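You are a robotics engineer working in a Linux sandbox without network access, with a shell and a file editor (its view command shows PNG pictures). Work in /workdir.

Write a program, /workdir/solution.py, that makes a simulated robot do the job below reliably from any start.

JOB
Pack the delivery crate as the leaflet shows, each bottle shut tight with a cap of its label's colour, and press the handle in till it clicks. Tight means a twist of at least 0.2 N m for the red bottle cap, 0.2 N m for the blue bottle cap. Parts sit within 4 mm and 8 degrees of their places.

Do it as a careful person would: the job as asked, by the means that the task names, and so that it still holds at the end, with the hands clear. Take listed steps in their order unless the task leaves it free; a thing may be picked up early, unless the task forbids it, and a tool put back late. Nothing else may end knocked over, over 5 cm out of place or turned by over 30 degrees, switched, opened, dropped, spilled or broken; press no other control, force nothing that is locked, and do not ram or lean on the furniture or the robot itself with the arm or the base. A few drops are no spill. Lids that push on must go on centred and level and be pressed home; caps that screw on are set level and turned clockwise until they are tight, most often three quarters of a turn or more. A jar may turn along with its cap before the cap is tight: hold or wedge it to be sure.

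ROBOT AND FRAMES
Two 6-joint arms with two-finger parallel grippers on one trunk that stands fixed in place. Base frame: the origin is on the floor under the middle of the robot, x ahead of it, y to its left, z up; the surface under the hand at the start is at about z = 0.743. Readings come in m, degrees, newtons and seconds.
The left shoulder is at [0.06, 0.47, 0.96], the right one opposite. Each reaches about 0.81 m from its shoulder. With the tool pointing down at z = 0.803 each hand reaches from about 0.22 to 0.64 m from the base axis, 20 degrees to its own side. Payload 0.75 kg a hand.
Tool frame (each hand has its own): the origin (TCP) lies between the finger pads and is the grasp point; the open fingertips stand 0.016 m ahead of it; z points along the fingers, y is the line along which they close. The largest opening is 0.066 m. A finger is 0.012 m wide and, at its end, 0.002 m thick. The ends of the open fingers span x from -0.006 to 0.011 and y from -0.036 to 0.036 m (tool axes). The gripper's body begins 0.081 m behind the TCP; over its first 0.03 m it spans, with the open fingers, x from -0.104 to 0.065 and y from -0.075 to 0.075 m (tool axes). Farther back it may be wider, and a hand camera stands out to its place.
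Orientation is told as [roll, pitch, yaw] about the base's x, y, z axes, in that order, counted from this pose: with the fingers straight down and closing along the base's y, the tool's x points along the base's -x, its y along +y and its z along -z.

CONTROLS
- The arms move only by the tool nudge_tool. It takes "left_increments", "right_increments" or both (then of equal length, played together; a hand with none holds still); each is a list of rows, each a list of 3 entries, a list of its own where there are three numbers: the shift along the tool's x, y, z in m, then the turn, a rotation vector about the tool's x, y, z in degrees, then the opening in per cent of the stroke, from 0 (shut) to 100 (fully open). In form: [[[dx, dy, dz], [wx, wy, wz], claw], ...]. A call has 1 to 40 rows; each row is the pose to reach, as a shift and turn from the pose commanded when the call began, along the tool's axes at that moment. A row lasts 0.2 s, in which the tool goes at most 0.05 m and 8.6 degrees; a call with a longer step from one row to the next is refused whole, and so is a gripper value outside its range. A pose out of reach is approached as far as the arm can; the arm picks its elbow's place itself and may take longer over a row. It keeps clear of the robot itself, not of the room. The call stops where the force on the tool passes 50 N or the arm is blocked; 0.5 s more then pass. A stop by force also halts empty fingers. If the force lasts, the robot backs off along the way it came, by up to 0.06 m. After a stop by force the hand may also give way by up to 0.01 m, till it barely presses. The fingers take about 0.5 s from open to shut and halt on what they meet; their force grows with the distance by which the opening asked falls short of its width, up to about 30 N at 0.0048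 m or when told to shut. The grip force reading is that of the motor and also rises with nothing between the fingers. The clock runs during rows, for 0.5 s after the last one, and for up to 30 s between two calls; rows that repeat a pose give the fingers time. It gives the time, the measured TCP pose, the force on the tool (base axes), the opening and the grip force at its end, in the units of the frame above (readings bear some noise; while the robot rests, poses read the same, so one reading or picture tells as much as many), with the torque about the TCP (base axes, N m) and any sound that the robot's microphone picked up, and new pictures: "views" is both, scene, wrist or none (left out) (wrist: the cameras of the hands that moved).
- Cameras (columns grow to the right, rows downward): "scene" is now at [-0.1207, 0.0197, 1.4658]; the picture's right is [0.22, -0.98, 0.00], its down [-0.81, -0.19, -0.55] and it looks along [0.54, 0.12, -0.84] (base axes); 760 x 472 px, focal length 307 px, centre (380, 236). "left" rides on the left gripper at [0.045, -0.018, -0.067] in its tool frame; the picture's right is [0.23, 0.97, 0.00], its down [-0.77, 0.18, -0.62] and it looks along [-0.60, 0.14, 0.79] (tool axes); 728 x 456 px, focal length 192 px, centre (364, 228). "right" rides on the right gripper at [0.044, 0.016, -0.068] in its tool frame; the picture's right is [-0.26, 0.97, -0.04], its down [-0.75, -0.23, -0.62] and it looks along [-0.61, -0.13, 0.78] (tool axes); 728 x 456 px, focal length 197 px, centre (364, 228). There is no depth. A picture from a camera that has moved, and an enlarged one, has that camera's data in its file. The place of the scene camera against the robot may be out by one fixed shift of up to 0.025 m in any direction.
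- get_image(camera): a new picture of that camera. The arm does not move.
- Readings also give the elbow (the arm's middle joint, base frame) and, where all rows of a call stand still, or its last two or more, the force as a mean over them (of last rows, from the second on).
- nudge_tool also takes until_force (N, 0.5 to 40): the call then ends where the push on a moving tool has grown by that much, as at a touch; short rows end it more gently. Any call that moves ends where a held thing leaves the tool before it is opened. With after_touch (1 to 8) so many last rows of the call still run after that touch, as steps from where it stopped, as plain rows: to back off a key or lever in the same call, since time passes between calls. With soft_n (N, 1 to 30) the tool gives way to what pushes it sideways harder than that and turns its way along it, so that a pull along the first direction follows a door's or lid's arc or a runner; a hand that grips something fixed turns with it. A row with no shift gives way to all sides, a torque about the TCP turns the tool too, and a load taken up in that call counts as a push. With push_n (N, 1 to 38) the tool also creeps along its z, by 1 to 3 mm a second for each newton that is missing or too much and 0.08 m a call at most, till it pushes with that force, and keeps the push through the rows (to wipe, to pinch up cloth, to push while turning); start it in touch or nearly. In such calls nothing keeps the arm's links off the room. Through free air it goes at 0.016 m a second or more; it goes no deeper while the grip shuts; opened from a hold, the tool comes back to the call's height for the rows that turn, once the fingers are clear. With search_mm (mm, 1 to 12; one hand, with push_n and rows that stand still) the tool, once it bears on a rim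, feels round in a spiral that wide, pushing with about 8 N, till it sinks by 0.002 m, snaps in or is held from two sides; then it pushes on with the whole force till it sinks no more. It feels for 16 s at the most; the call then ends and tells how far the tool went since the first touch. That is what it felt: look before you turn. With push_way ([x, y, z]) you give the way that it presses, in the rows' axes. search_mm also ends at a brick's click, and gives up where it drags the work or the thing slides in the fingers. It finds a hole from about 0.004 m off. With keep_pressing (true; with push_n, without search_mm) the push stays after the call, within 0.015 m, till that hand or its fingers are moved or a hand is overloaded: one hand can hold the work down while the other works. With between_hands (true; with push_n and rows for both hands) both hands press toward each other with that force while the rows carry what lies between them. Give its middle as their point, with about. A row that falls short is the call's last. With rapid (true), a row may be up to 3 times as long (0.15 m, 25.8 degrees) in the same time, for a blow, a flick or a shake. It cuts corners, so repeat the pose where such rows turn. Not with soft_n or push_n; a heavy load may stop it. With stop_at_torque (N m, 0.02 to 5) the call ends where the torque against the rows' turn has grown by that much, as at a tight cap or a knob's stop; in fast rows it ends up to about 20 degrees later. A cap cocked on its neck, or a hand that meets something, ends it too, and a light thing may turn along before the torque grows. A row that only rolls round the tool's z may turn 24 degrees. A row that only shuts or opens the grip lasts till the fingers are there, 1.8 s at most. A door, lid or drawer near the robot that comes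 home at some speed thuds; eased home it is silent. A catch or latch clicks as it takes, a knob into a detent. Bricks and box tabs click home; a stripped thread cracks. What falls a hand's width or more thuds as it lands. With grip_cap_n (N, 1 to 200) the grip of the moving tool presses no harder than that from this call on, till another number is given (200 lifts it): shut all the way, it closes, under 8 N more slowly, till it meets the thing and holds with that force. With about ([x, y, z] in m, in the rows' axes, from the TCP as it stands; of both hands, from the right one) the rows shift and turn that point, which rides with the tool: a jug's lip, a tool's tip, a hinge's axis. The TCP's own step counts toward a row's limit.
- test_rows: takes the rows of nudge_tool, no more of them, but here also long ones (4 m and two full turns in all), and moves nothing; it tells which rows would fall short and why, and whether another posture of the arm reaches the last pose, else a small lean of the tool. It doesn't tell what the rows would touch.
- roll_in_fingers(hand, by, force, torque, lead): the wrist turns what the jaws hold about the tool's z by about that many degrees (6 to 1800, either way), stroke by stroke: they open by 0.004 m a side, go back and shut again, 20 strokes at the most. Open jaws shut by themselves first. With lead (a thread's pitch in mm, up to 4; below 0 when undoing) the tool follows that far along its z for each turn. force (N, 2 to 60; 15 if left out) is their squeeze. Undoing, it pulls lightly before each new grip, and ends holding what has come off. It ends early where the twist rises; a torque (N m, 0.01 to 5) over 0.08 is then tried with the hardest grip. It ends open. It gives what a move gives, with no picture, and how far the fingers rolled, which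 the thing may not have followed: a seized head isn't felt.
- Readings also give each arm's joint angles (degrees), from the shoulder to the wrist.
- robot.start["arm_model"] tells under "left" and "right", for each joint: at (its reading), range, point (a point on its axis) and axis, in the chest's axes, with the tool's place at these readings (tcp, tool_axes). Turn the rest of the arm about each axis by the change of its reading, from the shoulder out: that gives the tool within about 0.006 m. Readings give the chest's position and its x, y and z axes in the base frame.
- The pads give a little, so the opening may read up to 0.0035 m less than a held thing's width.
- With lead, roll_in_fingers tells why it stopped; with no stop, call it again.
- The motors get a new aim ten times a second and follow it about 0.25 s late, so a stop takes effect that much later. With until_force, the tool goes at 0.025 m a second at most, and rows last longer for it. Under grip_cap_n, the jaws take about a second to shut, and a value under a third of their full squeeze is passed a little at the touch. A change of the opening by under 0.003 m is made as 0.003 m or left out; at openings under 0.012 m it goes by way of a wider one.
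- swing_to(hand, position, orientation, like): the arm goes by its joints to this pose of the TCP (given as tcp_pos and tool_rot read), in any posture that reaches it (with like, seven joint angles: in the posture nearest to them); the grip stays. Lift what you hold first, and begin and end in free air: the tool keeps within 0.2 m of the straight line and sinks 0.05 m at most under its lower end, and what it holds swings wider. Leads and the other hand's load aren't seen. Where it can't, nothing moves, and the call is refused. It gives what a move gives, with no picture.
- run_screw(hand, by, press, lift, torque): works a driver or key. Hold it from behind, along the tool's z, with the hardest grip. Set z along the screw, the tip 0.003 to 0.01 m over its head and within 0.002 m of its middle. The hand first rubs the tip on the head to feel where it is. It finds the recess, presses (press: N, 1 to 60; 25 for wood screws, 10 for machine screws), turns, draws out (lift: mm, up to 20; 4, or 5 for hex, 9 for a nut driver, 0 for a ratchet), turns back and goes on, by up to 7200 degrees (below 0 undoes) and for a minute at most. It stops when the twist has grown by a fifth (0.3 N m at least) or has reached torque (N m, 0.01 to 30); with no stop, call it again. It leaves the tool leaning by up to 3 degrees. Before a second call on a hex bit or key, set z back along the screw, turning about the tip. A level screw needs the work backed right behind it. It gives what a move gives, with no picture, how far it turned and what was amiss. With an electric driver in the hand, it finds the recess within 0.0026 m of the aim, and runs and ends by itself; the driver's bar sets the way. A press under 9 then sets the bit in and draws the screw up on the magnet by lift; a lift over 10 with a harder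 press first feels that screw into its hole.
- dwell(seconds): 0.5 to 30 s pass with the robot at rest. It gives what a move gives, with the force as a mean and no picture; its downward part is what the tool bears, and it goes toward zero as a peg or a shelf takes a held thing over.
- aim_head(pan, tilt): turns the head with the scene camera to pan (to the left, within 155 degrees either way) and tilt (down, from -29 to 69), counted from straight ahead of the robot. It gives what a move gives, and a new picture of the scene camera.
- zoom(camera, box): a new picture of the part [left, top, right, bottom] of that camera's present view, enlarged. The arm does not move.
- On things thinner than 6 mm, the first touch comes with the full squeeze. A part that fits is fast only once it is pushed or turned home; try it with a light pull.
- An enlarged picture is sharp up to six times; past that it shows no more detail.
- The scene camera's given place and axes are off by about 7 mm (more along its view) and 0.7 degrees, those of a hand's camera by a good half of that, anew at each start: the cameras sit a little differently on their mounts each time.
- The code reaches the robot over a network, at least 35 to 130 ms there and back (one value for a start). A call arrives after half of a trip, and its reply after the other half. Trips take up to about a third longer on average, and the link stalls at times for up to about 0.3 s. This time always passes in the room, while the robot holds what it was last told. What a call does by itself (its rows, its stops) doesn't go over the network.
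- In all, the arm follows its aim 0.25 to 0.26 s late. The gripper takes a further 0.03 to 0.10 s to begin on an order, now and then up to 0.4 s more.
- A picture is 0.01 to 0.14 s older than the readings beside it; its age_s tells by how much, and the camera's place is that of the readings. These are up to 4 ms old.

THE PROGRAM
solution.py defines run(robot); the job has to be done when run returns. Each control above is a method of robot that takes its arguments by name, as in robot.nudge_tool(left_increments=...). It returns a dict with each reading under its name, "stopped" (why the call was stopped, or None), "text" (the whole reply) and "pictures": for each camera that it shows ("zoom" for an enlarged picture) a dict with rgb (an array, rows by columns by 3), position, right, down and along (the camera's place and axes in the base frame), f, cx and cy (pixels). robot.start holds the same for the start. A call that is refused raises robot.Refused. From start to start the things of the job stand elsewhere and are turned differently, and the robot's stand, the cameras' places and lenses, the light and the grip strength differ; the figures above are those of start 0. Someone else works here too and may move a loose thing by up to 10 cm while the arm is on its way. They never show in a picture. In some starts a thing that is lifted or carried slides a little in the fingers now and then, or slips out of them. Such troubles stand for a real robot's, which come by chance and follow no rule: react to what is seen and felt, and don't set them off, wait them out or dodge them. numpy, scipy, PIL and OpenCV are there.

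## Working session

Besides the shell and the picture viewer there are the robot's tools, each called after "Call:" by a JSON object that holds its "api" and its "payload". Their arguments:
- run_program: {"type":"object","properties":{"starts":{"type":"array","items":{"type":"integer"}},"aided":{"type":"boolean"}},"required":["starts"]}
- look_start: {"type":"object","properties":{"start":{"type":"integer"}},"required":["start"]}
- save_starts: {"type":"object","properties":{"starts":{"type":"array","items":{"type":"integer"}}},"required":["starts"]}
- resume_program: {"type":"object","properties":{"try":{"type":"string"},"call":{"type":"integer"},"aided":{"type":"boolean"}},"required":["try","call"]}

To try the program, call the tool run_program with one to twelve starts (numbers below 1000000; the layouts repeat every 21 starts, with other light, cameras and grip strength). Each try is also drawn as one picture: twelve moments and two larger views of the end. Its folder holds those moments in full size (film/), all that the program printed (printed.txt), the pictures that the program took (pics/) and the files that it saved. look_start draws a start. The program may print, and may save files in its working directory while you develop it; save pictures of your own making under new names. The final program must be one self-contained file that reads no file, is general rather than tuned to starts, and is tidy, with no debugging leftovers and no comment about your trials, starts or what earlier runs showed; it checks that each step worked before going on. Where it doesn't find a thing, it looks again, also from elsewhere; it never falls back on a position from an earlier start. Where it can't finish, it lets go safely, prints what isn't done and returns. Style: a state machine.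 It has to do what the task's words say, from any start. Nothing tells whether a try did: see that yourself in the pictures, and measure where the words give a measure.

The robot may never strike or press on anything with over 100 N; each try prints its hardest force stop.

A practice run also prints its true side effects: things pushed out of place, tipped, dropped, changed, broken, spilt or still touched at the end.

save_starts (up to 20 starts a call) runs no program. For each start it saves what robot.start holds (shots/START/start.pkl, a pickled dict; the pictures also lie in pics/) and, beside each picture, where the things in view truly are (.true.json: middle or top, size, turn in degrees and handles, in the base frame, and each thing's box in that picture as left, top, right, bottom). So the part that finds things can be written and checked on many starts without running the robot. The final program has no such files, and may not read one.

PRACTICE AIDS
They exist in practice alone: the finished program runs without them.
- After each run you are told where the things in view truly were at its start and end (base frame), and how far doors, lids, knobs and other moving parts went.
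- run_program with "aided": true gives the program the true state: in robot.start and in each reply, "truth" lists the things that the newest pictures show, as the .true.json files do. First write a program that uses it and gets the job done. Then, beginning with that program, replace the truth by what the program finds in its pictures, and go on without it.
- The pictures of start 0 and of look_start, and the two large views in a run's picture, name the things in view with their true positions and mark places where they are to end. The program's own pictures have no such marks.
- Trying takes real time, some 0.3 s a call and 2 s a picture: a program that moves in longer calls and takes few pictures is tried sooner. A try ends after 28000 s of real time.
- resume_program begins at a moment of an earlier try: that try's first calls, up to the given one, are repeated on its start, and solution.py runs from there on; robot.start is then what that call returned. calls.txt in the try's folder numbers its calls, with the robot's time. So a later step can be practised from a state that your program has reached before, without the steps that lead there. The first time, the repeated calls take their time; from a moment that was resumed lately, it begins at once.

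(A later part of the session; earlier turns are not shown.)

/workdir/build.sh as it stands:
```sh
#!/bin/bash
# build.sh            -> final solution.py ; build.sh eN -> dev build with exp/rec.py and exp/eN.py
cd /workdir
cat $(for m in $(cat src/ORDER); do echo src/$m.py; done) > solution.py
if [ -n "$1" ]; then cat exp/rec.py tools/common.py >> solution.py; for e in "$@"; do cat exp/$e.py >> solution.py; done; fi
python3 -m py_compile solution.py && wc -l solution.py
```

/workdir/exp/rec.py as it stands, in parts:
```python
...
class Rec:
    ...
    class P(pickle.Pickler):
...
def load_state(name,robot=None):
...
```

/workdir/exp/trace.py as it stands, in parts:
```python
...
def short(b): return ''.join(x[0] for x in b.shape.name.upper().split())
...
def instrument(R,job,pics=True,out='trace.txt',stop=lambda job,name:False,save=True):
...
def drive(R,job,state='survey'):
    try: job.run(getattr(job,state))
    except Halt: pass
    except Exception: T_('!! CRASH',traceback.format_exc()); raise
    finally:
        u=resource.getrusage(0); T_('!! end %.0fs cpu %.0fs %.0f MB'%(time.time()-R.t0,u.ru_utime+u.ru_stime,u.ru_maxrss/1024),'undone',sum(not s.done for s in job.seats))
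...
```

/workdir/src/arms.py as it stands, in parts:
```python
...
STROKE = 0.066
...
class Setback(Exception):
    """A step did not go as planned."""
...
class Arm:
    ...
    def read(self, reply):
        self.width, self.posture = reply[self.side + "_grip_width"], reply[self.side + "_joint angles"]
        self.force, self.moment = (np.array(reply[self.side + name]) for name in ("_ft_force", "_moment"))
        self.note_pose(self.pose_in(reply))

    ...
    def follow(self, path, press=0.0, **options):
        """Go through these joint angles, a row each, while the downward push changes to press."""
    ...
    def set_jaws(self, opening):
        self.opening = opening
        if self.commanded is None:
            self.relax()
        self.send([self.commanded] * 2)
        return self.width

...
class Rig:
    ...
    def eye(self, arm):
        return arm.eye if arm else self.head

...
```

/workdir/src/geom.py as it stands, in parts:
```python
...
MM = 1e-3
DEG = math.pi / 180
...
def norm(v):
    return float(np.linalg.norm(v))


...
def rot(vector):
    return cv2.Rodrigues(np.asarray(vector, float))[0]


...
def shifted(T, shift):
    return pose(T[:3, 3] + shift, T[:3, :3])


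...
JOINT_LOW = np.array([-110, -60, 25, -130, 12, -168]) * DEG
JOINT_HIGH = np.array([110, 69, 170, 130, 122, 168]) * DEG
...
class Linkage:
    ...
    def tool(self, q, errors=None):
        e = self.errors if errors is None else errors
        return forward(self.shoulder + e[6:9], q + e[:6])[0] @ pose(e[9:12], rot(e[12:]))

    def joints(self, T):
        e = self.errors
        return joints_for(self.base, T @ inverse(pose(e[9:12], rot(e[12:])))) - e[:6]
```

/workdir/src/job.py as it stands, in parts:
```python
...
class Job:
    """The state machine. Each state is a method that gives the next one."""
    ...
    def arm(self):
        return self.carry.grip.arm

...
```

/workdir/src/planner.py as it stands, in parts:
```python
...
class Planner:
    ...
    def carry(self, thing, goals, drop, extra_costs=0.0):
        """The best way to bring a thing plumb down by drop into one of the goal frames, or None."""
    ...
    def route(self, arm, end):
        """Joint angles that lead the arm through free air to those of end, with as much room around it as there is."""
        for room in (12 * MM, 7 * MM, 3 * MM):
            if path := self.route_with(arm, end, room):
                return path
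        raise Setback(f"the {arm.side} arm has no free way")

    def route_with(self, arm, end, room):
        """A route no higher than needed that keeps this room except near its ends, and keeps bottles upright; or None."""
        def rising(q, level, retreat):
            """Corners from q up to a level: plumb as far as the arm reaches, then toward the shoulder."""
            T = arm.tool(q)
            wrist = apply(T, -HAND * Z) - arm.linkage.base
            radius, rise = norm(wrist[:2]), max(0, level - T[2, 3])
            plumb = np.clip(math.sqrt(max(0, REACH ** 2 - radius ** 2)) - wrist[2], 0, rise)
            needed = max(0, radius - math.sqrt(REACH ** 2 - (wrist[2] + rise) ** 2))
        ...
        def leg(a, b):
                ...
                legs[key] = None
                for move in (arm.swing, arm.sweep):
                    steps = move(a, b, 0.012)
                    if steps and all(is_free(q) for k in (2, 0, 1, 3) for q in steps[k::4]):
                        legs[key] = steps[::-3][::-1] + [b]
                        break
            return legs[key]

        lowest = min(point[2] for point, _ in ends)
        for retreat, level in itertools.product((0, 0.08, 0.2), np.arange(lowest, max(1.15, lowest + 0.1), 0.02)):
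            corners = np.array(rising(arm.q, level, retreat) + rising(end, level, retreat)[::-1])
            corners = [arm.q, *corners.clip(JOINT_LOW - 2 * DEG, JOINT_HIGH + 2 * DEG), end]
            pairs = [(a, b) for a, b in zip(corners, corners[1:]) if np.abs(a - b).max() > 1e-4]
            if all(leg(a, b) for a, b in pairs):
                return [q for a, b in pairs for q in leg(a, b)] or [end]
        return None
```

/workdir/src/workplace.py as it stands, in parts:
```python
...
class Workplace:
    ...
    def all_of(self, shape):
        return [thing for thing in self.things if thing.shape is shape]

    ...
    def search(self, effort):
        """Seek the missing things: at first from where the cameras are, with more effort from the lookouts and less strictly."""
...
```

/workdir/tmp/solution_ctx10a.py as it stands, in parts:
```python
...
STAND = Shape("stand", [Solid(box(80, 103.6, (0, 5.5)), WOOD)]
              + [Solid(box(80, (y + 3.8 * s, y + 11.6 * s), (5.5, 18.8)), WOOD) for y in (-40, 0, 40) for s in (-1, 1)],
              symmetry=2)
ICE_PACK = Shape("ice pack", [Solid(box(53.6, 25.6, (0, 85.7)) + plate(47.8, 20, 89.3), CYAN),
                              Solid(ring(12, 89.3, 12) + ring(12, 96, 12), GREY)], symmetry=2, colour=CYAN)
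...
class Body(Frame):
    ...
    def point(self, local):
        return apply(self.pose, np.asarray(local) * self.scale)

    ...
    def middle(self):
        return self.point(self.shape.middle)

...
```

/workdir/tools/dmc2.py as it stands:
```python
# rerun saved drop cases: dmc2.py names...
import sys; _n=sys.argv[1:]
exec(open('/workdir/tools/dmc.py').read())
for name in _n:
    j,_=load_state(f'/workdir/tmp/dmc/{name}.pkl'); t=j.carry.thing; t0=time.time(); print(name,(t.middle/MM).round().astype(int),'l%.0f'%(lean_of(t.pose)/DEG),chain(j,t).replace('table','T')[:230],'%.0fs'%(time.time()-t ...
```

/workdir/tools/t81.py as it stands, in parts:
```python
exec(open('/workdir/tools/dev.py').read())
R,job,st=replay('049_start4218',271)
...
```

```bash
cd /workdir && PYTHONPATH=tools python3 - <<'EOF'
s=open('src/planner.py').read()
a=s.index('        lowest = min(point[2] for point, _ in ends)')
s=s[:a]+'''        def through(first, corners, last):
            corners = [first, *np.clip(corners, JOINT_LOW - 2 * DEG, JOINT_HIGH + 2 * DEG), last]
            pairs = [(a, b) for a, b in zip(corners, corners[1:]) if np.abs(a - b).max() > 1e-4]
            return all(leg(a, b) for a, b in pairs) and ([q for a, b in pairs for q in leg(a, b)] or [last])

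        def in_the_open(q):
            """Joint angles level with q and near it, from which the arm can rise."""
            for distance, heading in itertools.product((0, 0.03, 0.06, 0.1), range(0, 360, 45)):
                aside = arm.joints(shifted(arm.tool(q), rot(Z * heading * DEG) @ X * distance))
                *corners, top = rising(aside, arm.tool(q)[2, 3] + 0.14, 0)
                if through(q, [aside] + corners, top):
                    return aside
            return q

        lowest = min(point[2] for point, _ in ends)
        first, last = (in_the_open(q) if sidestep else q for q in (arm.q, end))
        for retreat, level in itertools.product((0, 0.08, 0.2), np.arange(lowest, max(1.15, lowest + 0.1), 0.02)):
            corners = rising(first, level, retreat) + rising(last, level, retreat)[::-1]
            if path := through(arm.q, [first] * sidestep + corners + [last] * sidestep, end):
                return path
        return None
'''
s=s.replace('''        for room in (12 * MM, 7 * MM, 3 * MM):
            if path := self.route_with(arm, end, room):''','''        for room, sidestep in ((12, False), (7, False), (12, True), (7, True), (3, False), (3, True)):
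            if path := self.route_with(arm, end, room * MM, sidestep):''').replace('def route_with(self, arm, end, room):','def route_with(self, arm, end, room, sidestep):')
open('src/planner.py','w').write(s)
EOF
cd tools; export OMP_NUM_THREADS=1; (timeout 500 python3 dmc2.py 7_14_H 8_16_H 22_14_H 24_14_H 25_14_H 16_15_H 20_15_H & timeout 500 python3 dmc2.py 27_1_LD 9_7_BB 30_10_RB; wait)
```

```text
7_14_H [ 262 -157  751] l90  |H[6] r w8 t10/35>air l w19 t38/31>SEAT 4s
8_16_H [264 -95 745] l90  |H[5] r w9 t0/38>air l w21 t28/30>SEAT 3s
27_1_LD [394 356 750] l90  |LD[8] l w46 t0/40>air r w6 t50/29>air l w6 t42/10>SEAT 8s
22_14_H [278 -22 755] l90  |H[5] r w21 t10/71>air l w21 t42/25>SEAT 4s
24_14_H [238  18 751] l90  |H[6] r w20 t20/49>air l w20 t47/20>SEAT 3s
25_14_H [257 -27 742] l90  |H[5] r w8 t0/57>air l w19 t19/15>SEAT 3s
16_15_H [278  72 745] l90  |H[6] r w18 t20/49>air l w18 t47/20>SEAT 3s
9_7_BB [ 598 -306  776] l90  |BB[3] r w31 t50/50>SEAT TAU 8.2>7.3(60) |RB[1] l w31 t30/30>SEAT |BB[25] r w55 t20/70>T0 |BB[1] r w31 t30/30>SEAT 12s
20_15_H [262 -39 743] l90  |H[5] r w8 t0/57>air l w19 t18/18>SEAT 3s
30_10_RB [ 557 -188  776] l90  |RB[23] r w55 t10/80>T0 |RB[1] l w31 t30/30>SEAT TAU 7.7>7.4(20) 11s
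```

```bash
cd /workdir; cat exp/e20.py | head -12; cat > exp/e23.py <<'EOF'
# practice of the recoveries: the harness lets go of a load part-way through a carry. layout: [(kind, nth carry of that kind, share of the way)]
DROPS={3:[('LD',1,.55),('IP',1,.6)],14:[('SD',2,.55),('IP',2,.6)],13:[('IP',1,.6),('IP',3,.7)],8:[('SD',2,.7),('IP',1,.6)],6:[('SD',1,.5),('IP',1,.6)],7:[('LD',1,.5),('IP',1,.7)]}
def run(robot):
    R=Rec(robot); job=Job(R); s=int(re.search(r'start(\d+)',os.getcwd()).group(1)) if 'start' in os.getcwd() else None
    if s is None:
        c=[t['centre'] for t in robot.start['truth'] if 'handle' in t['name']][0]; s=min(range(21),key=lambda k:norm(np.subtract(c[:2],HANDLES[k])))
    plan=list(DROPS.get(s%21,[])); count=collections.Counter(); _t=Job.travel
    def travel(j,arm,q):
        if arm.load:
            k=short(arm.load); count[k]+=1
            for d in plan:
                if d[:2]==(k,count[k]):
                    arm.trim=np.eye(4); P=j.planner.route(arm,q); arm.follow(P[:max(1,round(len(P)*d[2]))]); arm.set_jaws(min(STROKE,arm.width+.03)); R.dwell(seconds=1); raise Setback('practice drop')
        _t(j,arm,q)
    Job.travel=travel
    instrument(R,job,pics=False,stop=lambda j,name:bool(plan) and all(s.done for s in j.steps[2]) or R.n>1500); drive(R,job)
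EOF
```

```text
CASES=[('030_start6',559),('034_start13',716),('034_start15',823)]
def run(robot):
    def miss(c):
        j,_=load_state('/workdir/runs/%s/s%d.pkl'%c); return sum(abs(a.q-joints_for(a.shoulder,a.pose_in(robot.start))).max() for a in j.rig.arms)
    R,job,name=resume(robot,*min(CASES,key=miss),pics=False,stop=lambda j,n:n=='plan' and sum(s.done for s in j.seats)>done)
    done=sum(s.done for s in job.seats); drive(R,job,name)
```

```bash
cd /workdir/tools && python3 - <<'EOF'
exec(open('/workdir/tools/dev.py').read())
H=[]
for k in range(21):
    j,_=load_state(f'/workdir/tmp/j{k}.pkl'); H.append([round(float(x),3) for t in (j.place.crate,j.place.all_of(STAND)[0]) for x in t.middle[:2]]+[round(float(x),3) for x in np.mean([t.middle[:2] for t in j.place.all_of(ICE_PACK)],0)])
s=open('/workdir/exp/e23.py').read()
a=s.index("    R=Rec(robot)"); b=s.index("    plan=list(")
s=s[:a]+'''    R=Rec(robot); job=Job(R)
    c=np.mean([t['centre'][:2] for t in robot.start['truth'] if 'ice' in t['name']],0); s=min(range(21),key=lambda k:norm(c-ICES[k]))
'''+s[b:]+'ICES=%s\n'%[h[4:] for h in H]
open('/workdir/exp/e23.py','w').write(s)
I=np.array([h[4:] for h in H]); D=np.linalg.norm(I[:,None]-I,axis=-1)+np.eye(21); print((D.min(1)*1000).round())
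EOF
cd ..; ./build.sh trace e23
```

```text
[ 24.  74.  27. 155.  32.  42.  32.  24.  72.  21.  72.  68.  49.  48.  27.  60.  42.  48.  29.  40.  21.]
2578 solution.py
```

Call:
{"api": "run_program", "payload": {"starts": [4218,4212,4203,4214,4213,4208,4206,4207], "aided": true}}

```text
start 4218: the program ran to its end; ended at 1249 s after 1115 calls; force stops 0; side effects: none; picture: runs/050_start4218/film.png
truly, at the start (base frame, m): long divider middle [0.336, 0.318, 0.762], turned 97.0 degrees; short divider middle [0.298, 0.313, 0.762], turned 97.0 degrees; ice pack middle [0.718, -0.101, 0.778], turned -10.0 degrees; short divider middle [0.26, 0.309, 0.762], turned 97.0 degrees; ice pack middle [0.661, -0.052, 0.778], turned -99.0 degrees; black coffee bottle middle [0.628, 0.279, 0.798], turned -72.0 degrees; black coffee bottle middle [0.612, 0.067, 0.798], turned 47.0 degrees; milk coffee bottle middle [0.433, 0.398, 0.798], turned 85.0 degrees; milk coffee bottle middle [0.497, 0.325, 0.798], turned -107.0 degrees; red bottle cap middle [0.37, 0.071, 0.741], turned -13.0 degrees; red bottle cap middle [0.312, 0.423, 0.741], turned -99.0 degrees; blue bottle cap middle [0.368, 0.155, 0.741], turned -59.0 degrees; blue bottle cap middle [0.399, -0.024, 0.741], turned 168.0 degrees; carrying handle middle [0.444, -0.146, 0.742], turned -70.0 degrees; slotted stand middle [0.298, 0.313, 0.742], turned -83.0 degrees; delivery crate middle [0.498, 0.165, 0.764], turned -85.0 degrees
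truly, at the end (base frame, m): long divider middle [0.498, 0.164, 0.766], turned 94.0 degrees; short divider middle [0.499, 0.149, 0.766], turned 4.0 degrees; ice pack middle [0.468, 0.163, 0.788], turned 94.0 degrees; ice pack middle [0.527, 0.168, 0.788], turned 94.0 degrees; black coffee bottle middle [0.523, 0.212, 0.808], turned -88.0 degrees; black coffee bottle middle [0.465, 0.208, 0.808], turned 91.0 degrees; milk coffee bottle middle [0.471, 0.117, 0.808], turned 93.0 degrees; milk coffee bottle middle [0.531, 0.122, 0.808], turned -177.0 degrees; red bottle cap middle [0.523, 0.212, 0.868], turned -144.0 degrees; red bottle cap middle [0.465, 0.208, 0.868], turned 25.0 degrees; blue bottle cap middle [0.531, 0.122, 0.868], turned 23.0 degrees; blue bottle cap middle [0.471, 0.117, 0.868], turned 53.0 degrees; carrying handle middle [0.497, 0.165, 0.841], turned 94.0 degrees; blue drip filter middle [0.407, -0.324, 0.764], turned -84.0 degrees; slotted stand middle [0.295, 0.314, 0.742], turned -83.0 degrees; gold filter lid middle [0.442, -0.424, 0.747], turned -117.0 degrees
bring: the left arm was stopped: stopped in row 9 (left hand): the held thing left the tool; the commanded pose is now the measured one
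the blue cap is tight at 0.54 N m
the blue cap is tight at 0.62 N m
the red cap is tight at 0.62 N m
the red cap is tight at 0.63 N m
the handle has clicked in
the crate is packed

start 4212: the program ran to its end; ended at 1191 s after 1083 calls; force stops 0; side effects: none; picture: runs/050_start4212/film.png
truly, at the start (base frame, m): long divider middle [0.374, 0.38, 0.776], turned 111.0 degrees; short divider middle [0.356, 0.368, 0.776], turned 114.0 degrees; ice pack middle [0.632, 0.024, 0.791], turned 63.0 degrees; short divider middle [0.323, 0.353, 0.776], turned 114.0 degrees; ice pack middle [0.475, 0.329, 0.791], turned -61.0 degrees; black coffee bottle middle [0.703, 0.23, 0.811], turned -156.0 degrees; black coffee bottle middle [0.367, 0.205, 0.811], turned 56.0 degrees; milk coffee bottle middle [0.544, 0.431, 0.811], turned -170.0 degrees; milk coffee bottle middle [0.659, -0.115, 0.811], turned -73.0 degrees; red bottle cap middle [0.447, -0.029, 0.755], turned 130.0 degrees; red bottle cap middle [0.404, 0.053, 0.755], turned -4.0 degrees; blue bottle cap middle [0.684, 0.096, 0.755], turned -81.0 degrees; blue bottle cap middle [0.367, 0.002, 0.755], turned -71.0 degrees; carrying handle middle [0.468, -0.17, 0.756], turned -83.0 degrees; slotted stand middle [0.356, 0.368, 0.756], turned -66.0 degrees; delivery crate middle [0.53, 0.194, 0.778], turned -116.0 degrees
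truly, at the end (base frame, m): ice pack middle [0.461, 0.209, 0.801], turned 60.0 degrees; short divider middle [0.493, 0.208, 0.779], turned 149.0 degrees; ice pack middle [0.51, 0.181, 0.801], turned -121.0 degrees; black coffee bottle middle [0.484, 0.248, 0.82], turned 146.0 degrees; black coffee bottle middle [0.533, 0.218, 0.82], turned 57.0 degrees; milk coffee bottle middle [0.488, 0.142, 0.82], turned 147.0 degrees; milk coffee bottle middle [0.438, 0.171, 0.82], turned -34.0 degrees; red bottle cap middle [0.484, 0.248, 0.879], turned 84.0 degrees; red bottle cap middle [0.533, 0.218, 0.879], turned -5.0 degrees; blue bottle cap middle [0.438, 0.171, 0.879], turned -84.0 degrees; blue bottle cap middle [0.488, 0.142, 0.879], turned -86.0 degrees; carrying handle middle [0.486, 0.195, 0.853], turned -121.0 degrees; slotted stand middle [0.353, 0.368, 0.756], turned -67.0 degrees; blue drip filter middle [0.449, -0.32, 0.775], turned -83.0 degrees; gold filter lid middle [0.455, -0.417, 0.761], turned -114.0 degrees; locking peg middle [0.494, -0.507, 0.755], turned -81.0 degrees
the blue cap is tight at 0.53 N m
the red cap is tight at 0.69 N m
the blue cap is tight at 0.57 N m
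the red cap is tight at 0.60 N m
the handle has clicked in
the crate is packed

start 4203: the program ran to its end; ended at 825 s after 716 calls; force stops 0; side effects: the hand isn't clear of crate short0; picture: runs/050_start4203/film.png
truly, at the start (base frame, m): long divider middle [0.355, 0.293, 0.77], turned 79.0 degrees; short divider middle [0.317, 0.301, 0.77], turned 79.0 degrees; ice pack middle [0.47, 0.313, 0.787], turned -149.0 degrees; short divider middle [0.278, 0.309, 0.77], turned -101.0 degrees; ice pack middle [0.527, 0.448, 0.787], turned 4.0 degrees; black coffee bottle middle [0.463, -0.052, 0.808], turned -69.0 degrees; black coffee bottle middle [0.615, -0.177, 0.808], turned 80.0 degrees; milk coffee bottle middle [0.309, 0.004, 0.808], turned -90.0 degrees; milk coffee bottle middle [0.595, 0.062, 0.808], turned 12.0 degrees; red bottle cap middle [0.246, -0.008, 0.748], turned -90.0 degrees; red bottle cap middle [0.252, 0.063, 0.748], turned -83.0 degrees; blue bottle cap middle [0.266, 0.194, 0.748], turned -89.0 degrees; blue bottle cap middle [0.406, 0.389, 0.748], turned -165.0 degrees; carrying handle middle [0.312, -0.161, 0.75], turned -92.0 degrees; slotted stand middle [0.317, 0.301, 0.75], turned -101.0 degrees; delivery crate middle [0.46, 0.152, 0.772], turned -43.0 degrees
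truly, at the end (base frame, m): long divider middle [0.458, 0.155, 0.774], turned -42.0 degrees; short divider middle [0.471, 0.144, 0.798], turned -132.0 degrees; ice pack middle [0.47, 0.313, 0.787], turned -149.0 degrees; short divider middle [0.288, 0.441, 0.764], turned -135.0 degrees; ice pack middle [0.527, 0.448, 0.787], turned 4.0 degrees; black coffee bottle middle [0.463, -0.052, 0.808], turned -69.0 degrees; black coffee bottle middle [0.615, -0.177, 0.808], turned 80.0 degrees; milk coffee bottle middle [0.309, 0.004, 0.808], turned -90.0 degrees; milk coffee bottle middle [0.595, 0.062, 0.808], turned 12.0 degrees; red bottle cap middle [0.246, -0.008, 0.748], turned -90.0 degrees; red bottle cap middle [0.252, 0.063, 0.748], turned -83.0 degrees; blue bottle cap middle [0.266, 0.194, 0.748], turned -89.0 degrees; blue bottle cap middle [0.406, 0.389, 0.748], turned -165.0 degrees; carrying handle middle [0.312, -0.161, 0.75], turned -92.0 degrees; delivery crate middle [0.458, 0.155, 0.772], turned -42.0 degrees; slotted stand middle [0.315, 0.302, 0.75], turned -102.0 degrees
bring: practice drop
sink: the short divider does not go home
sink: the short divider does not go home
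sink: the short divider does not go home
sink: the short divider does not go home
sink: the short divider does not go home
sink: the short divider does not go home
recover: there is no place to put the short divider down
recover: there is no place to put the short divider down
recover: there is no place to put the short divider down
not done: short divider, short divider, ice pack, ice pack, red bottle, red bottle, blue bottle, blue bottle, red cap, red cap, blue cap, blue cap, handle

start 4214: the program ran to its end; ended at 640 s after 475 calls; force stops 0; side effects: none; picture: runs/050_start4214/film.png
truly, at the start (base frame, m): long divider middle [0.319, 0.245, 0.77], turned 83.0 degrees; short divider middle [0.28, 0.234, 0.77], turned 84.0 degrees; ice pack middle [0.593, 0.1, 0.786], turned -151.0 degrees; short divider middle [0.243, 0.253, 0.77], turned 83.0 degrees; ice pack middle [0.608, 0.301, 0.786], turned 53.0 degrees; black coffee bottle middle [0.293, -0.002, 0.806], turned -28.0 degrees; black coffee bottle middle [0.55, -0.236, 0.806], turned -89.0 degrees; milk coffee bottle middle [0.536, -0.088, 0.806], turned -119.0 degrees; milk coffee bottle middle [0.389, 0.292, 0.806], turned -22.0 degrees; red bottle cap middle [0.299, 0.119, 0.748], turned 54.0 degrees; red bottle cap middle [0.224, 0.057, 0.748], turned -29.0 degrees; blue bottle cap middle [0.446, -0.084, 0.748], turned -51.0 degrees; blue bottle cap middle [0.558, 0.029, 0.748], turned 144.0 degrees; carrying handle middle [0.374, -0.216, 0.75], turned -92.0 degrees; slotted stand middle [0.281, 0.249, 0.75], turned -97.0 degrees; delivery crate middle [0.426, 0.086, 0.772], turned -86.0 degrees
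truly, at the end (base frame, m): long divider middle [0.393, 0.085, 0.774], turned 93.0 degrees; short divider middle [0.394, 0.068, 0.774], turned -177.0 degrees; ice pack middle [0.363, 0.082, 0.796], turned 93.0 degrees; short divider middle [0.393, 0.101, 0.774], turned -176.0 degrees; ice pack middle [0.423, 0.086, 0.796], turned 93.0 degrees; black coffee bottle middle [0.293, -0.002, 0.806], turned -28.0 degrees; black coffee bottle middle [0.55, -0.236, 0.806], turned -89.0 degrees; milk coffee bottle middle [0.495, 0.349, 0.806], turned 41.0 degrees; milk coffee bottle middle [0.389, 0.292, 0.806], turned -22.0 degrees; red bottle cap middle [0.306, 0.117, 0.748], turned 55.0 degrees; red bottle cap middle [0.224, 0.057, 0.748], turned -29.0 degrees; blue bottle cap middle [0.486, -0.174, 0.748], turned -73.0 degrees; blue bottle cap middle [0.558, 0.029, 0.748], turned 144.0 degrees; carrying handle middle [0.371, -0.221, 0.75], turned -92.0 degrees; delivery crate middle [0.393, 0.085, 0.772], turned -86.0 degrees; slotted stand middle [0.28, 0.251, 0.75], turned -96.0 degrees
bring: practice drop
bring: practice drop

start 4213: the program ran to its end; ended at 530 s after 404 calls; force stops 0; side effects: none; picture: runs/050_start4213/film.png
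truly, at the start (base frame, m): long divider middle [0.374, 0.257, 0.763], turned 66.0 degrees; short divider middle [0.34, 0.272, 0.763], turned 66.0 degrees; ice pack middle [0.471, -0.261, 0.779], turned -177.0 degrees; short divider middle [0.306, 0.287, 0.763], turned 66.0 degrees; ice pack middle [0.452, 0.275, 0.779], turned -159.0 degrees; black coffee bottle middle [0.543, -0.028, 0.798], turned -1.0 degrees; black coffee bottle middle [0.505, 0.141, 0.798], turned 169.0 degrees; milk coffee bottle middle [0.319, 0.448, 0.798], turned -81.0 degrees; milk coffee bottle middle [0.6, -0.118, 0.798], turned 107.0 degrees; red bottle cap middle [0.258, 0.124, 0.742], turned 146.0 degrees; red bottle cap middle [0.292, 0.075, 0.742], turned -81.0 degrees; blue bottle cap middle [0.212, -0.029, 0.742], turned -57.0 degrees; carrying handle middle [0.399, -0.132, 0.743], turned -86.0 degrees; delivery crate middle [0.393, 0.085, 0.765], turned -83.0 degrees; slotted stand middle [0.34, 0.272, 0.743], turned -114.0 degrees; red drip filter middle [0.407, -0.355, 0.763], turned -76.0 degrees
truly, at the end (base frame, m): long divider middle [0.393, 0.086, 0.766], turned 97.0 degrees; short divider middle [0.396, 0.07, 0.766], turned -173.0 degrees; ice pack middle [0.423, 0.089, 0.788], turned -83.0 degrees; short divider middle [0.392, 0.102, 0.766], turned -173.0 degrees; ice pack middle [0.365, 0.083, 0.788], turned 97.0 degrees; black coffee bottle middle [0.543, -0.028, 0.798], turned -1.0 degrees; black coffee bottle middle [0.505, 0.141, 0.798], turned 169.0 degrees; milk coffee bottle middle [0.306, 0.466, 0.798], turned -67.0 degrees; milk coffee bottle middle [0.6, -0.118, 0.798], turned 107.0 degrees; red bottle cap middle [0.258, 0.124, 0.742], turned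 146.0 degrees; red bottle cap middle [0.292, 0.075, 0.742], turned -81.0 degrees; blue bottle cap middle [0.205, 0.234, 0.742], turned -52.0 degrees; blue bottle cap middle [0.212, -0.029, 0.742], turned -57.0 degrees; carrying handle middle [0.399, -0.132, 0.743], turned -86.0 degrees; delivery crate middle [0.394, 0.085, 0.765], turned -83.0 degrees; slotted stand middle [0.337, 0.274, 0.743], turned -115.0 degrees
bring: practice drop
bring: practice drop

start 4208: the program ran to its end; ended at 532 s after 375 calls; force stops 0; side effects: none; picture: runs/050_start4208/film.png
truly, at the start (base frame, m): long divider middle [0.474, 0.322, 0.766], turned -110.0 degrees; short divider middle [0.435, 0.336, 0.766], turned 70.0 degrees; ice pack middle [0.686, 0.198, 0.784], turned -112.0 degrees; short divider middle [0.396, 0.35, 0.766], turned -110.0 degrees; ice pack middle [0.651, 0.297, 0.784], turned 4.0 degrees; black coffee bottle middle [0.655, -0.054, 0.806], turned 112.0 degrees; black coffee bottle middle [0.546, -0.164, 0.806], turned -92.0 degrees; milk coffee bottle middle [0.632, 0.035, 0.806], turned -133.0 degrees; milk coffee bottle middle [0.325, -0.023, 0.806], turned -104.0 degrees; red bottle cap middle [0.63, 0.152, 0.743], turned 143.0 degrees; red bottle cap middle [0.368, 0.163, 0.743], turned -96.0 degrees; blue bottle cap middle [0.283, -0.087, 0.743], turned -35.0 degrees; blue bottle cap middle [0.373, 0.074, 0.743], turned -50.0 degrees; carrying handle middle [0.391, -0.19, 0.744], turned -103.0 degrees; slotted stand middle [0.435, 0.336, 0.744], turned -110.0 degrees; delivery crate middle [0.496, 0.079, 0.768], turned -97.0 degrees
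truly, at the end (base frame, m): long divider middle [0.492, 0.077, 0.77], turned 86.0 degrees; short divider middle [0.491, 0.06, 0.77], turned 176.0 degrees; ice pack middle [0.621, 0.162, 0.747], turned -179.0 degrees; short divider middle [0.493, 0.095, 0.77], turned -4.0 degrees; ice pack middle [0.525, 0.074, 0.794], turned 86.0 degrees; black coffee bottle middle [0.655, -0.054, 0.806], turned 112.0 degrees; black coffee bottle middle [0.546, -0.164, 0.806], turned -92.0 degrees; milk coffee bottle middle [0.632, 0.035, 0.806], turned -133.0 degrees; milk coffee bottle middle [0.325, -0.023, 0.806], turned -104.0 degrees; red bottle cap middle [0.334, 0.252, 0.743], turned 4.0 degrees; red bottle cap middle [0.368, 0.163, 0.743], turned -96.0 degrees; blue bottle cap middle [0.283, -0.087, 0.743], turned -35.0 degrees; blue bottle cap middle [0.373, 0.074, 0.743], turned -50.0 degrees; carrying handle middle [0.391, -0.19, 0.744], turned -103.0 degrees; blue drip filter middle [0.288, -0.349, 0.765], turned -114.0 degrees; red drip filter middle [0.421, -0.374, 0.765], turned -72.0 degrees
bring: practice drop
bring: practice drop
plan: no hand can bring the ice pack
plan: no hand can bring the ice pack
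plan: no hand can bring the ice pack
plan: no hand can bring the ice pack
plan: no hand can bring the ice pack
plan: no hand can bring the ice pack
not done: ice pack, red bottle, red bottle, blue bottle, blue bottle, red cap, red cap, blue cap, blue cap, handle

start 4206: the program ran to its end; ended at 556 s after 447 calls; force stops 0; side effects: none; picture: runs/050_start4206/film.png
truly, at the start (base frame, m): long divider middle [0.387, 0.356, 0.771], turned 93.0 degrees; short divider middle [0.328, 0.36, 0.776], turned 86.0 degrees; ice pack middle [0.493, 0.32, 0.793], turned 40.0 degrees; short divider middle [0.29, 0.363, 0.776], turned 86.0 degrees; ice pack middle [0.325, 0.065, 0.793], turned 100.0 degrees; black coffee bottle middle [0.437, 0.485, 0.813], turned 156.0 degrees; black coffee bottle middle [0.512, -0.068, 0.813], turned -90.0 degrees; milk coffee bottle middle [0.606, -0.104, 0.813], turned -138.0 degrees; milk coffee bottle middle [0.572, 0.047, 0.813], turned -161.0 degrees; red bottle cap middle [0.62, 0.227, 0.755], turned -71.0 degrees; red bottle cap middle [0.329, 0.019, 0.755], turned -78.0 degrees; blue bottle cap middle [0.291, 0.195, 0.755], turned 73.0 degrees; blue bottle cap middle [0.318, 0.119, 0.755], turned -116.0 degrees; carrying handle middle [0.325, -0.13, 0.756], turned -92.0 degrees; slotted stand middle [0.328, 0.36, 0.756], turned -94.0 degrees; delivery crate middle [0.462, 0.162, 0.778], turned -55.0 degrees
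truly, at the end (base frame, m): long divider middle [0.462, 0.162, 0.78], turned 125.0 degrees; short divider middle [0.453, 0.176, 0.78], turned -145.0 degrees; ice pack middle [0.438, 0.145, 0.802], turned -55.0 degrees; short divider middle [0.471, 0.149, 0.78], turned 35.0 degrees; ice pack middle [0.487, 0.179, 0.802], turned 125.0 degrees; black coffee bottle middle [0.437, 0.485, 0.813], turned 156.0 degrees; black coffee bottle middle [0.512, -0.068, 0.813], turned -90.0 degrees; milk coffee bottle middle [0.606, -0.104, 0.813], turned -138.0 degrees; milk coffee bottle middle [0.572, 0.047, 0.813], turned -161.0 degrees; red bottle cap middle [0.62, 0.227, 0.755], turned -71.0 degrees; red bottle cap middle [0.329, 0.019, 0.755], turned -78.0 degrees; blue bottle cap middle [0.291, 0.195, 0.755], turned 73.0 degrees; blue bottle cap middle [0.318, 0.119, 0.755], turned -116.0 degrees; carrying handle middle [0.325, -0.13, 0.756], turned -92.0 degrees; delivery crate middle [0.462, 0.162, 0.778], turned -55.0 degrees; slotted stand middle [0.323, 0.362, 0.756], turned -93.0 degrees
bring: practice drop
bring: practice drop

start 4207: the program ran to its end; ended at 869 s after 788 calls; force stops 0; side effects: none; picture: runs/050_start4207/film.png
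truly, at the start (base frame, m): long divider middle [0.375, 0.288, 0.772], turned -99.0 degrees; short divider middle [0.352, 0.283, 0.772], turned 79.0 degrees; ice pack middle [0.437, 0.152, 0.788], turned 104.0 degrees; short divider middle [0.313, 0.29, 0.772], turned 79.0 degrees; ice pack middle [0.615, 0.308, 0.788], turned -143.0 degrees; black coffee bottle middle [0.457, 0.307, 0.809], turned 104.0 degrees; black coffee bottle middle [0.575, 0.169, 0.809], turned 83.0 degrees; milk coffee bottle middle [0.641, -0.048, 0.809], turned 21.0 degrees; milk coffee bottle middle [0.659, -0.216, 0.809], turned 43.0 degrees; red bottle cap middle [0.294, 0.01, 0.75], turned -155.0 degrees; red bottle cap middle [0.26, -0.192, 0.75], turned 136.0 degrees; blue bottle cap middle [0.304, -0.081, 0.75], turned -134.0 degrees; blue bottle cap middle [0.355, 0.036, 0.75], turned 76.0 degrees; carrying handle middle [0.452, -0.262, 0.751], turned -86.0 degrees; slotted stand middle [0.352, 0.283, 0.751], turned -101.0 degrees; delivery crate middle [0.475, -0.011, 0.774], turned -108.0 degrees
truly, at the end (base frame, m): long divider middle [0.48, -0.06, 0.776], turned -111.0 degrees; short divider middle [0.317, -0.286, 0.766], turned 88.0 degrees; ice pack middle [0.437, 0.152, 0.788], turned 104.0 degrees; short divider middle [0.459, 0.089, 0.766], turned -179.0 degrees; ice pack middle [0.615, 0.308, 0.788], turned -143.0 degrees; black coffee bottle middle [0.457, 0.307, 0.809], turned 104.0 degrees; black coffee bottle middle [0.302, 0.158, 0.809], turned -12.0 degrees; milk coffee bottle middle [0.641, -0.048, 0.809], turned 21.0 degrees; milk coffee bottle middle [0.659, -0.216, 0.809], turned 43.0 degrees; red bottle cap middle [0.294, 0.01, 0.75], turned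 -155.0 degrees; red bottle cap middle [0.26, -0.192, 0.75], turned 136.0 degrees; blue bottle cap middle [0.304, -0.081, 0.75], turned -134.0 degrees; blue bottle cap middle [0.355, 0.036, 0.75], turned 76.0 degrees; carrying handle middle [0.452, -0.265, 0.751], turned -87.0 degrees; red drip filter middle [0.364, -0.452, 0.772], turned -56.0 degrees; blue drip filter middle [0.257, -0.403, 0.772], turned -106.0 degrees
bring: practice drop
sink: the short divider does not go home
sink: the short divider does not go home
sink: the short divider does not go home
sink: the short divider does not go home
sink: the short divider does not go home
sink: the short divider does not go home
not done: short divider, short divider, ice pack, ice pack, red bottle, red bottle, blue bottle, blue bottle, red cap, red cap, blue cap, blue cap, handle
```

```bash
cd /workdir && ls && wc -l src/*.py && ls runs | tail -30
```

```text
__pycache__
build.sh
exp
pics
runs
shots
solution.py
src
start0
tmp
tools
   246 src/arms.py
   163 src/geom.py
   453 src/job.py
   152 src/models.py
   392 src/planner.py
   562 src/vision.py
   419 src/workplace.py
  2387 total
047_start3150
047_start3153
047_start3154
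047_start3156
047_start3160
047_start3163
047_start3165
047_start3169
048_start4201
048_start4208
048_start4212
048_start4214
048_start4216
048_start4217
048_start4218
048_start4220
049_start4202
049_start4208
049_start4209
049_start4210
049_start4212
049_start4218
050_start4203
050_start4206
050_start4207
050_start4208
050_start4212
050_start4213
050_start4214
050_start4218
```

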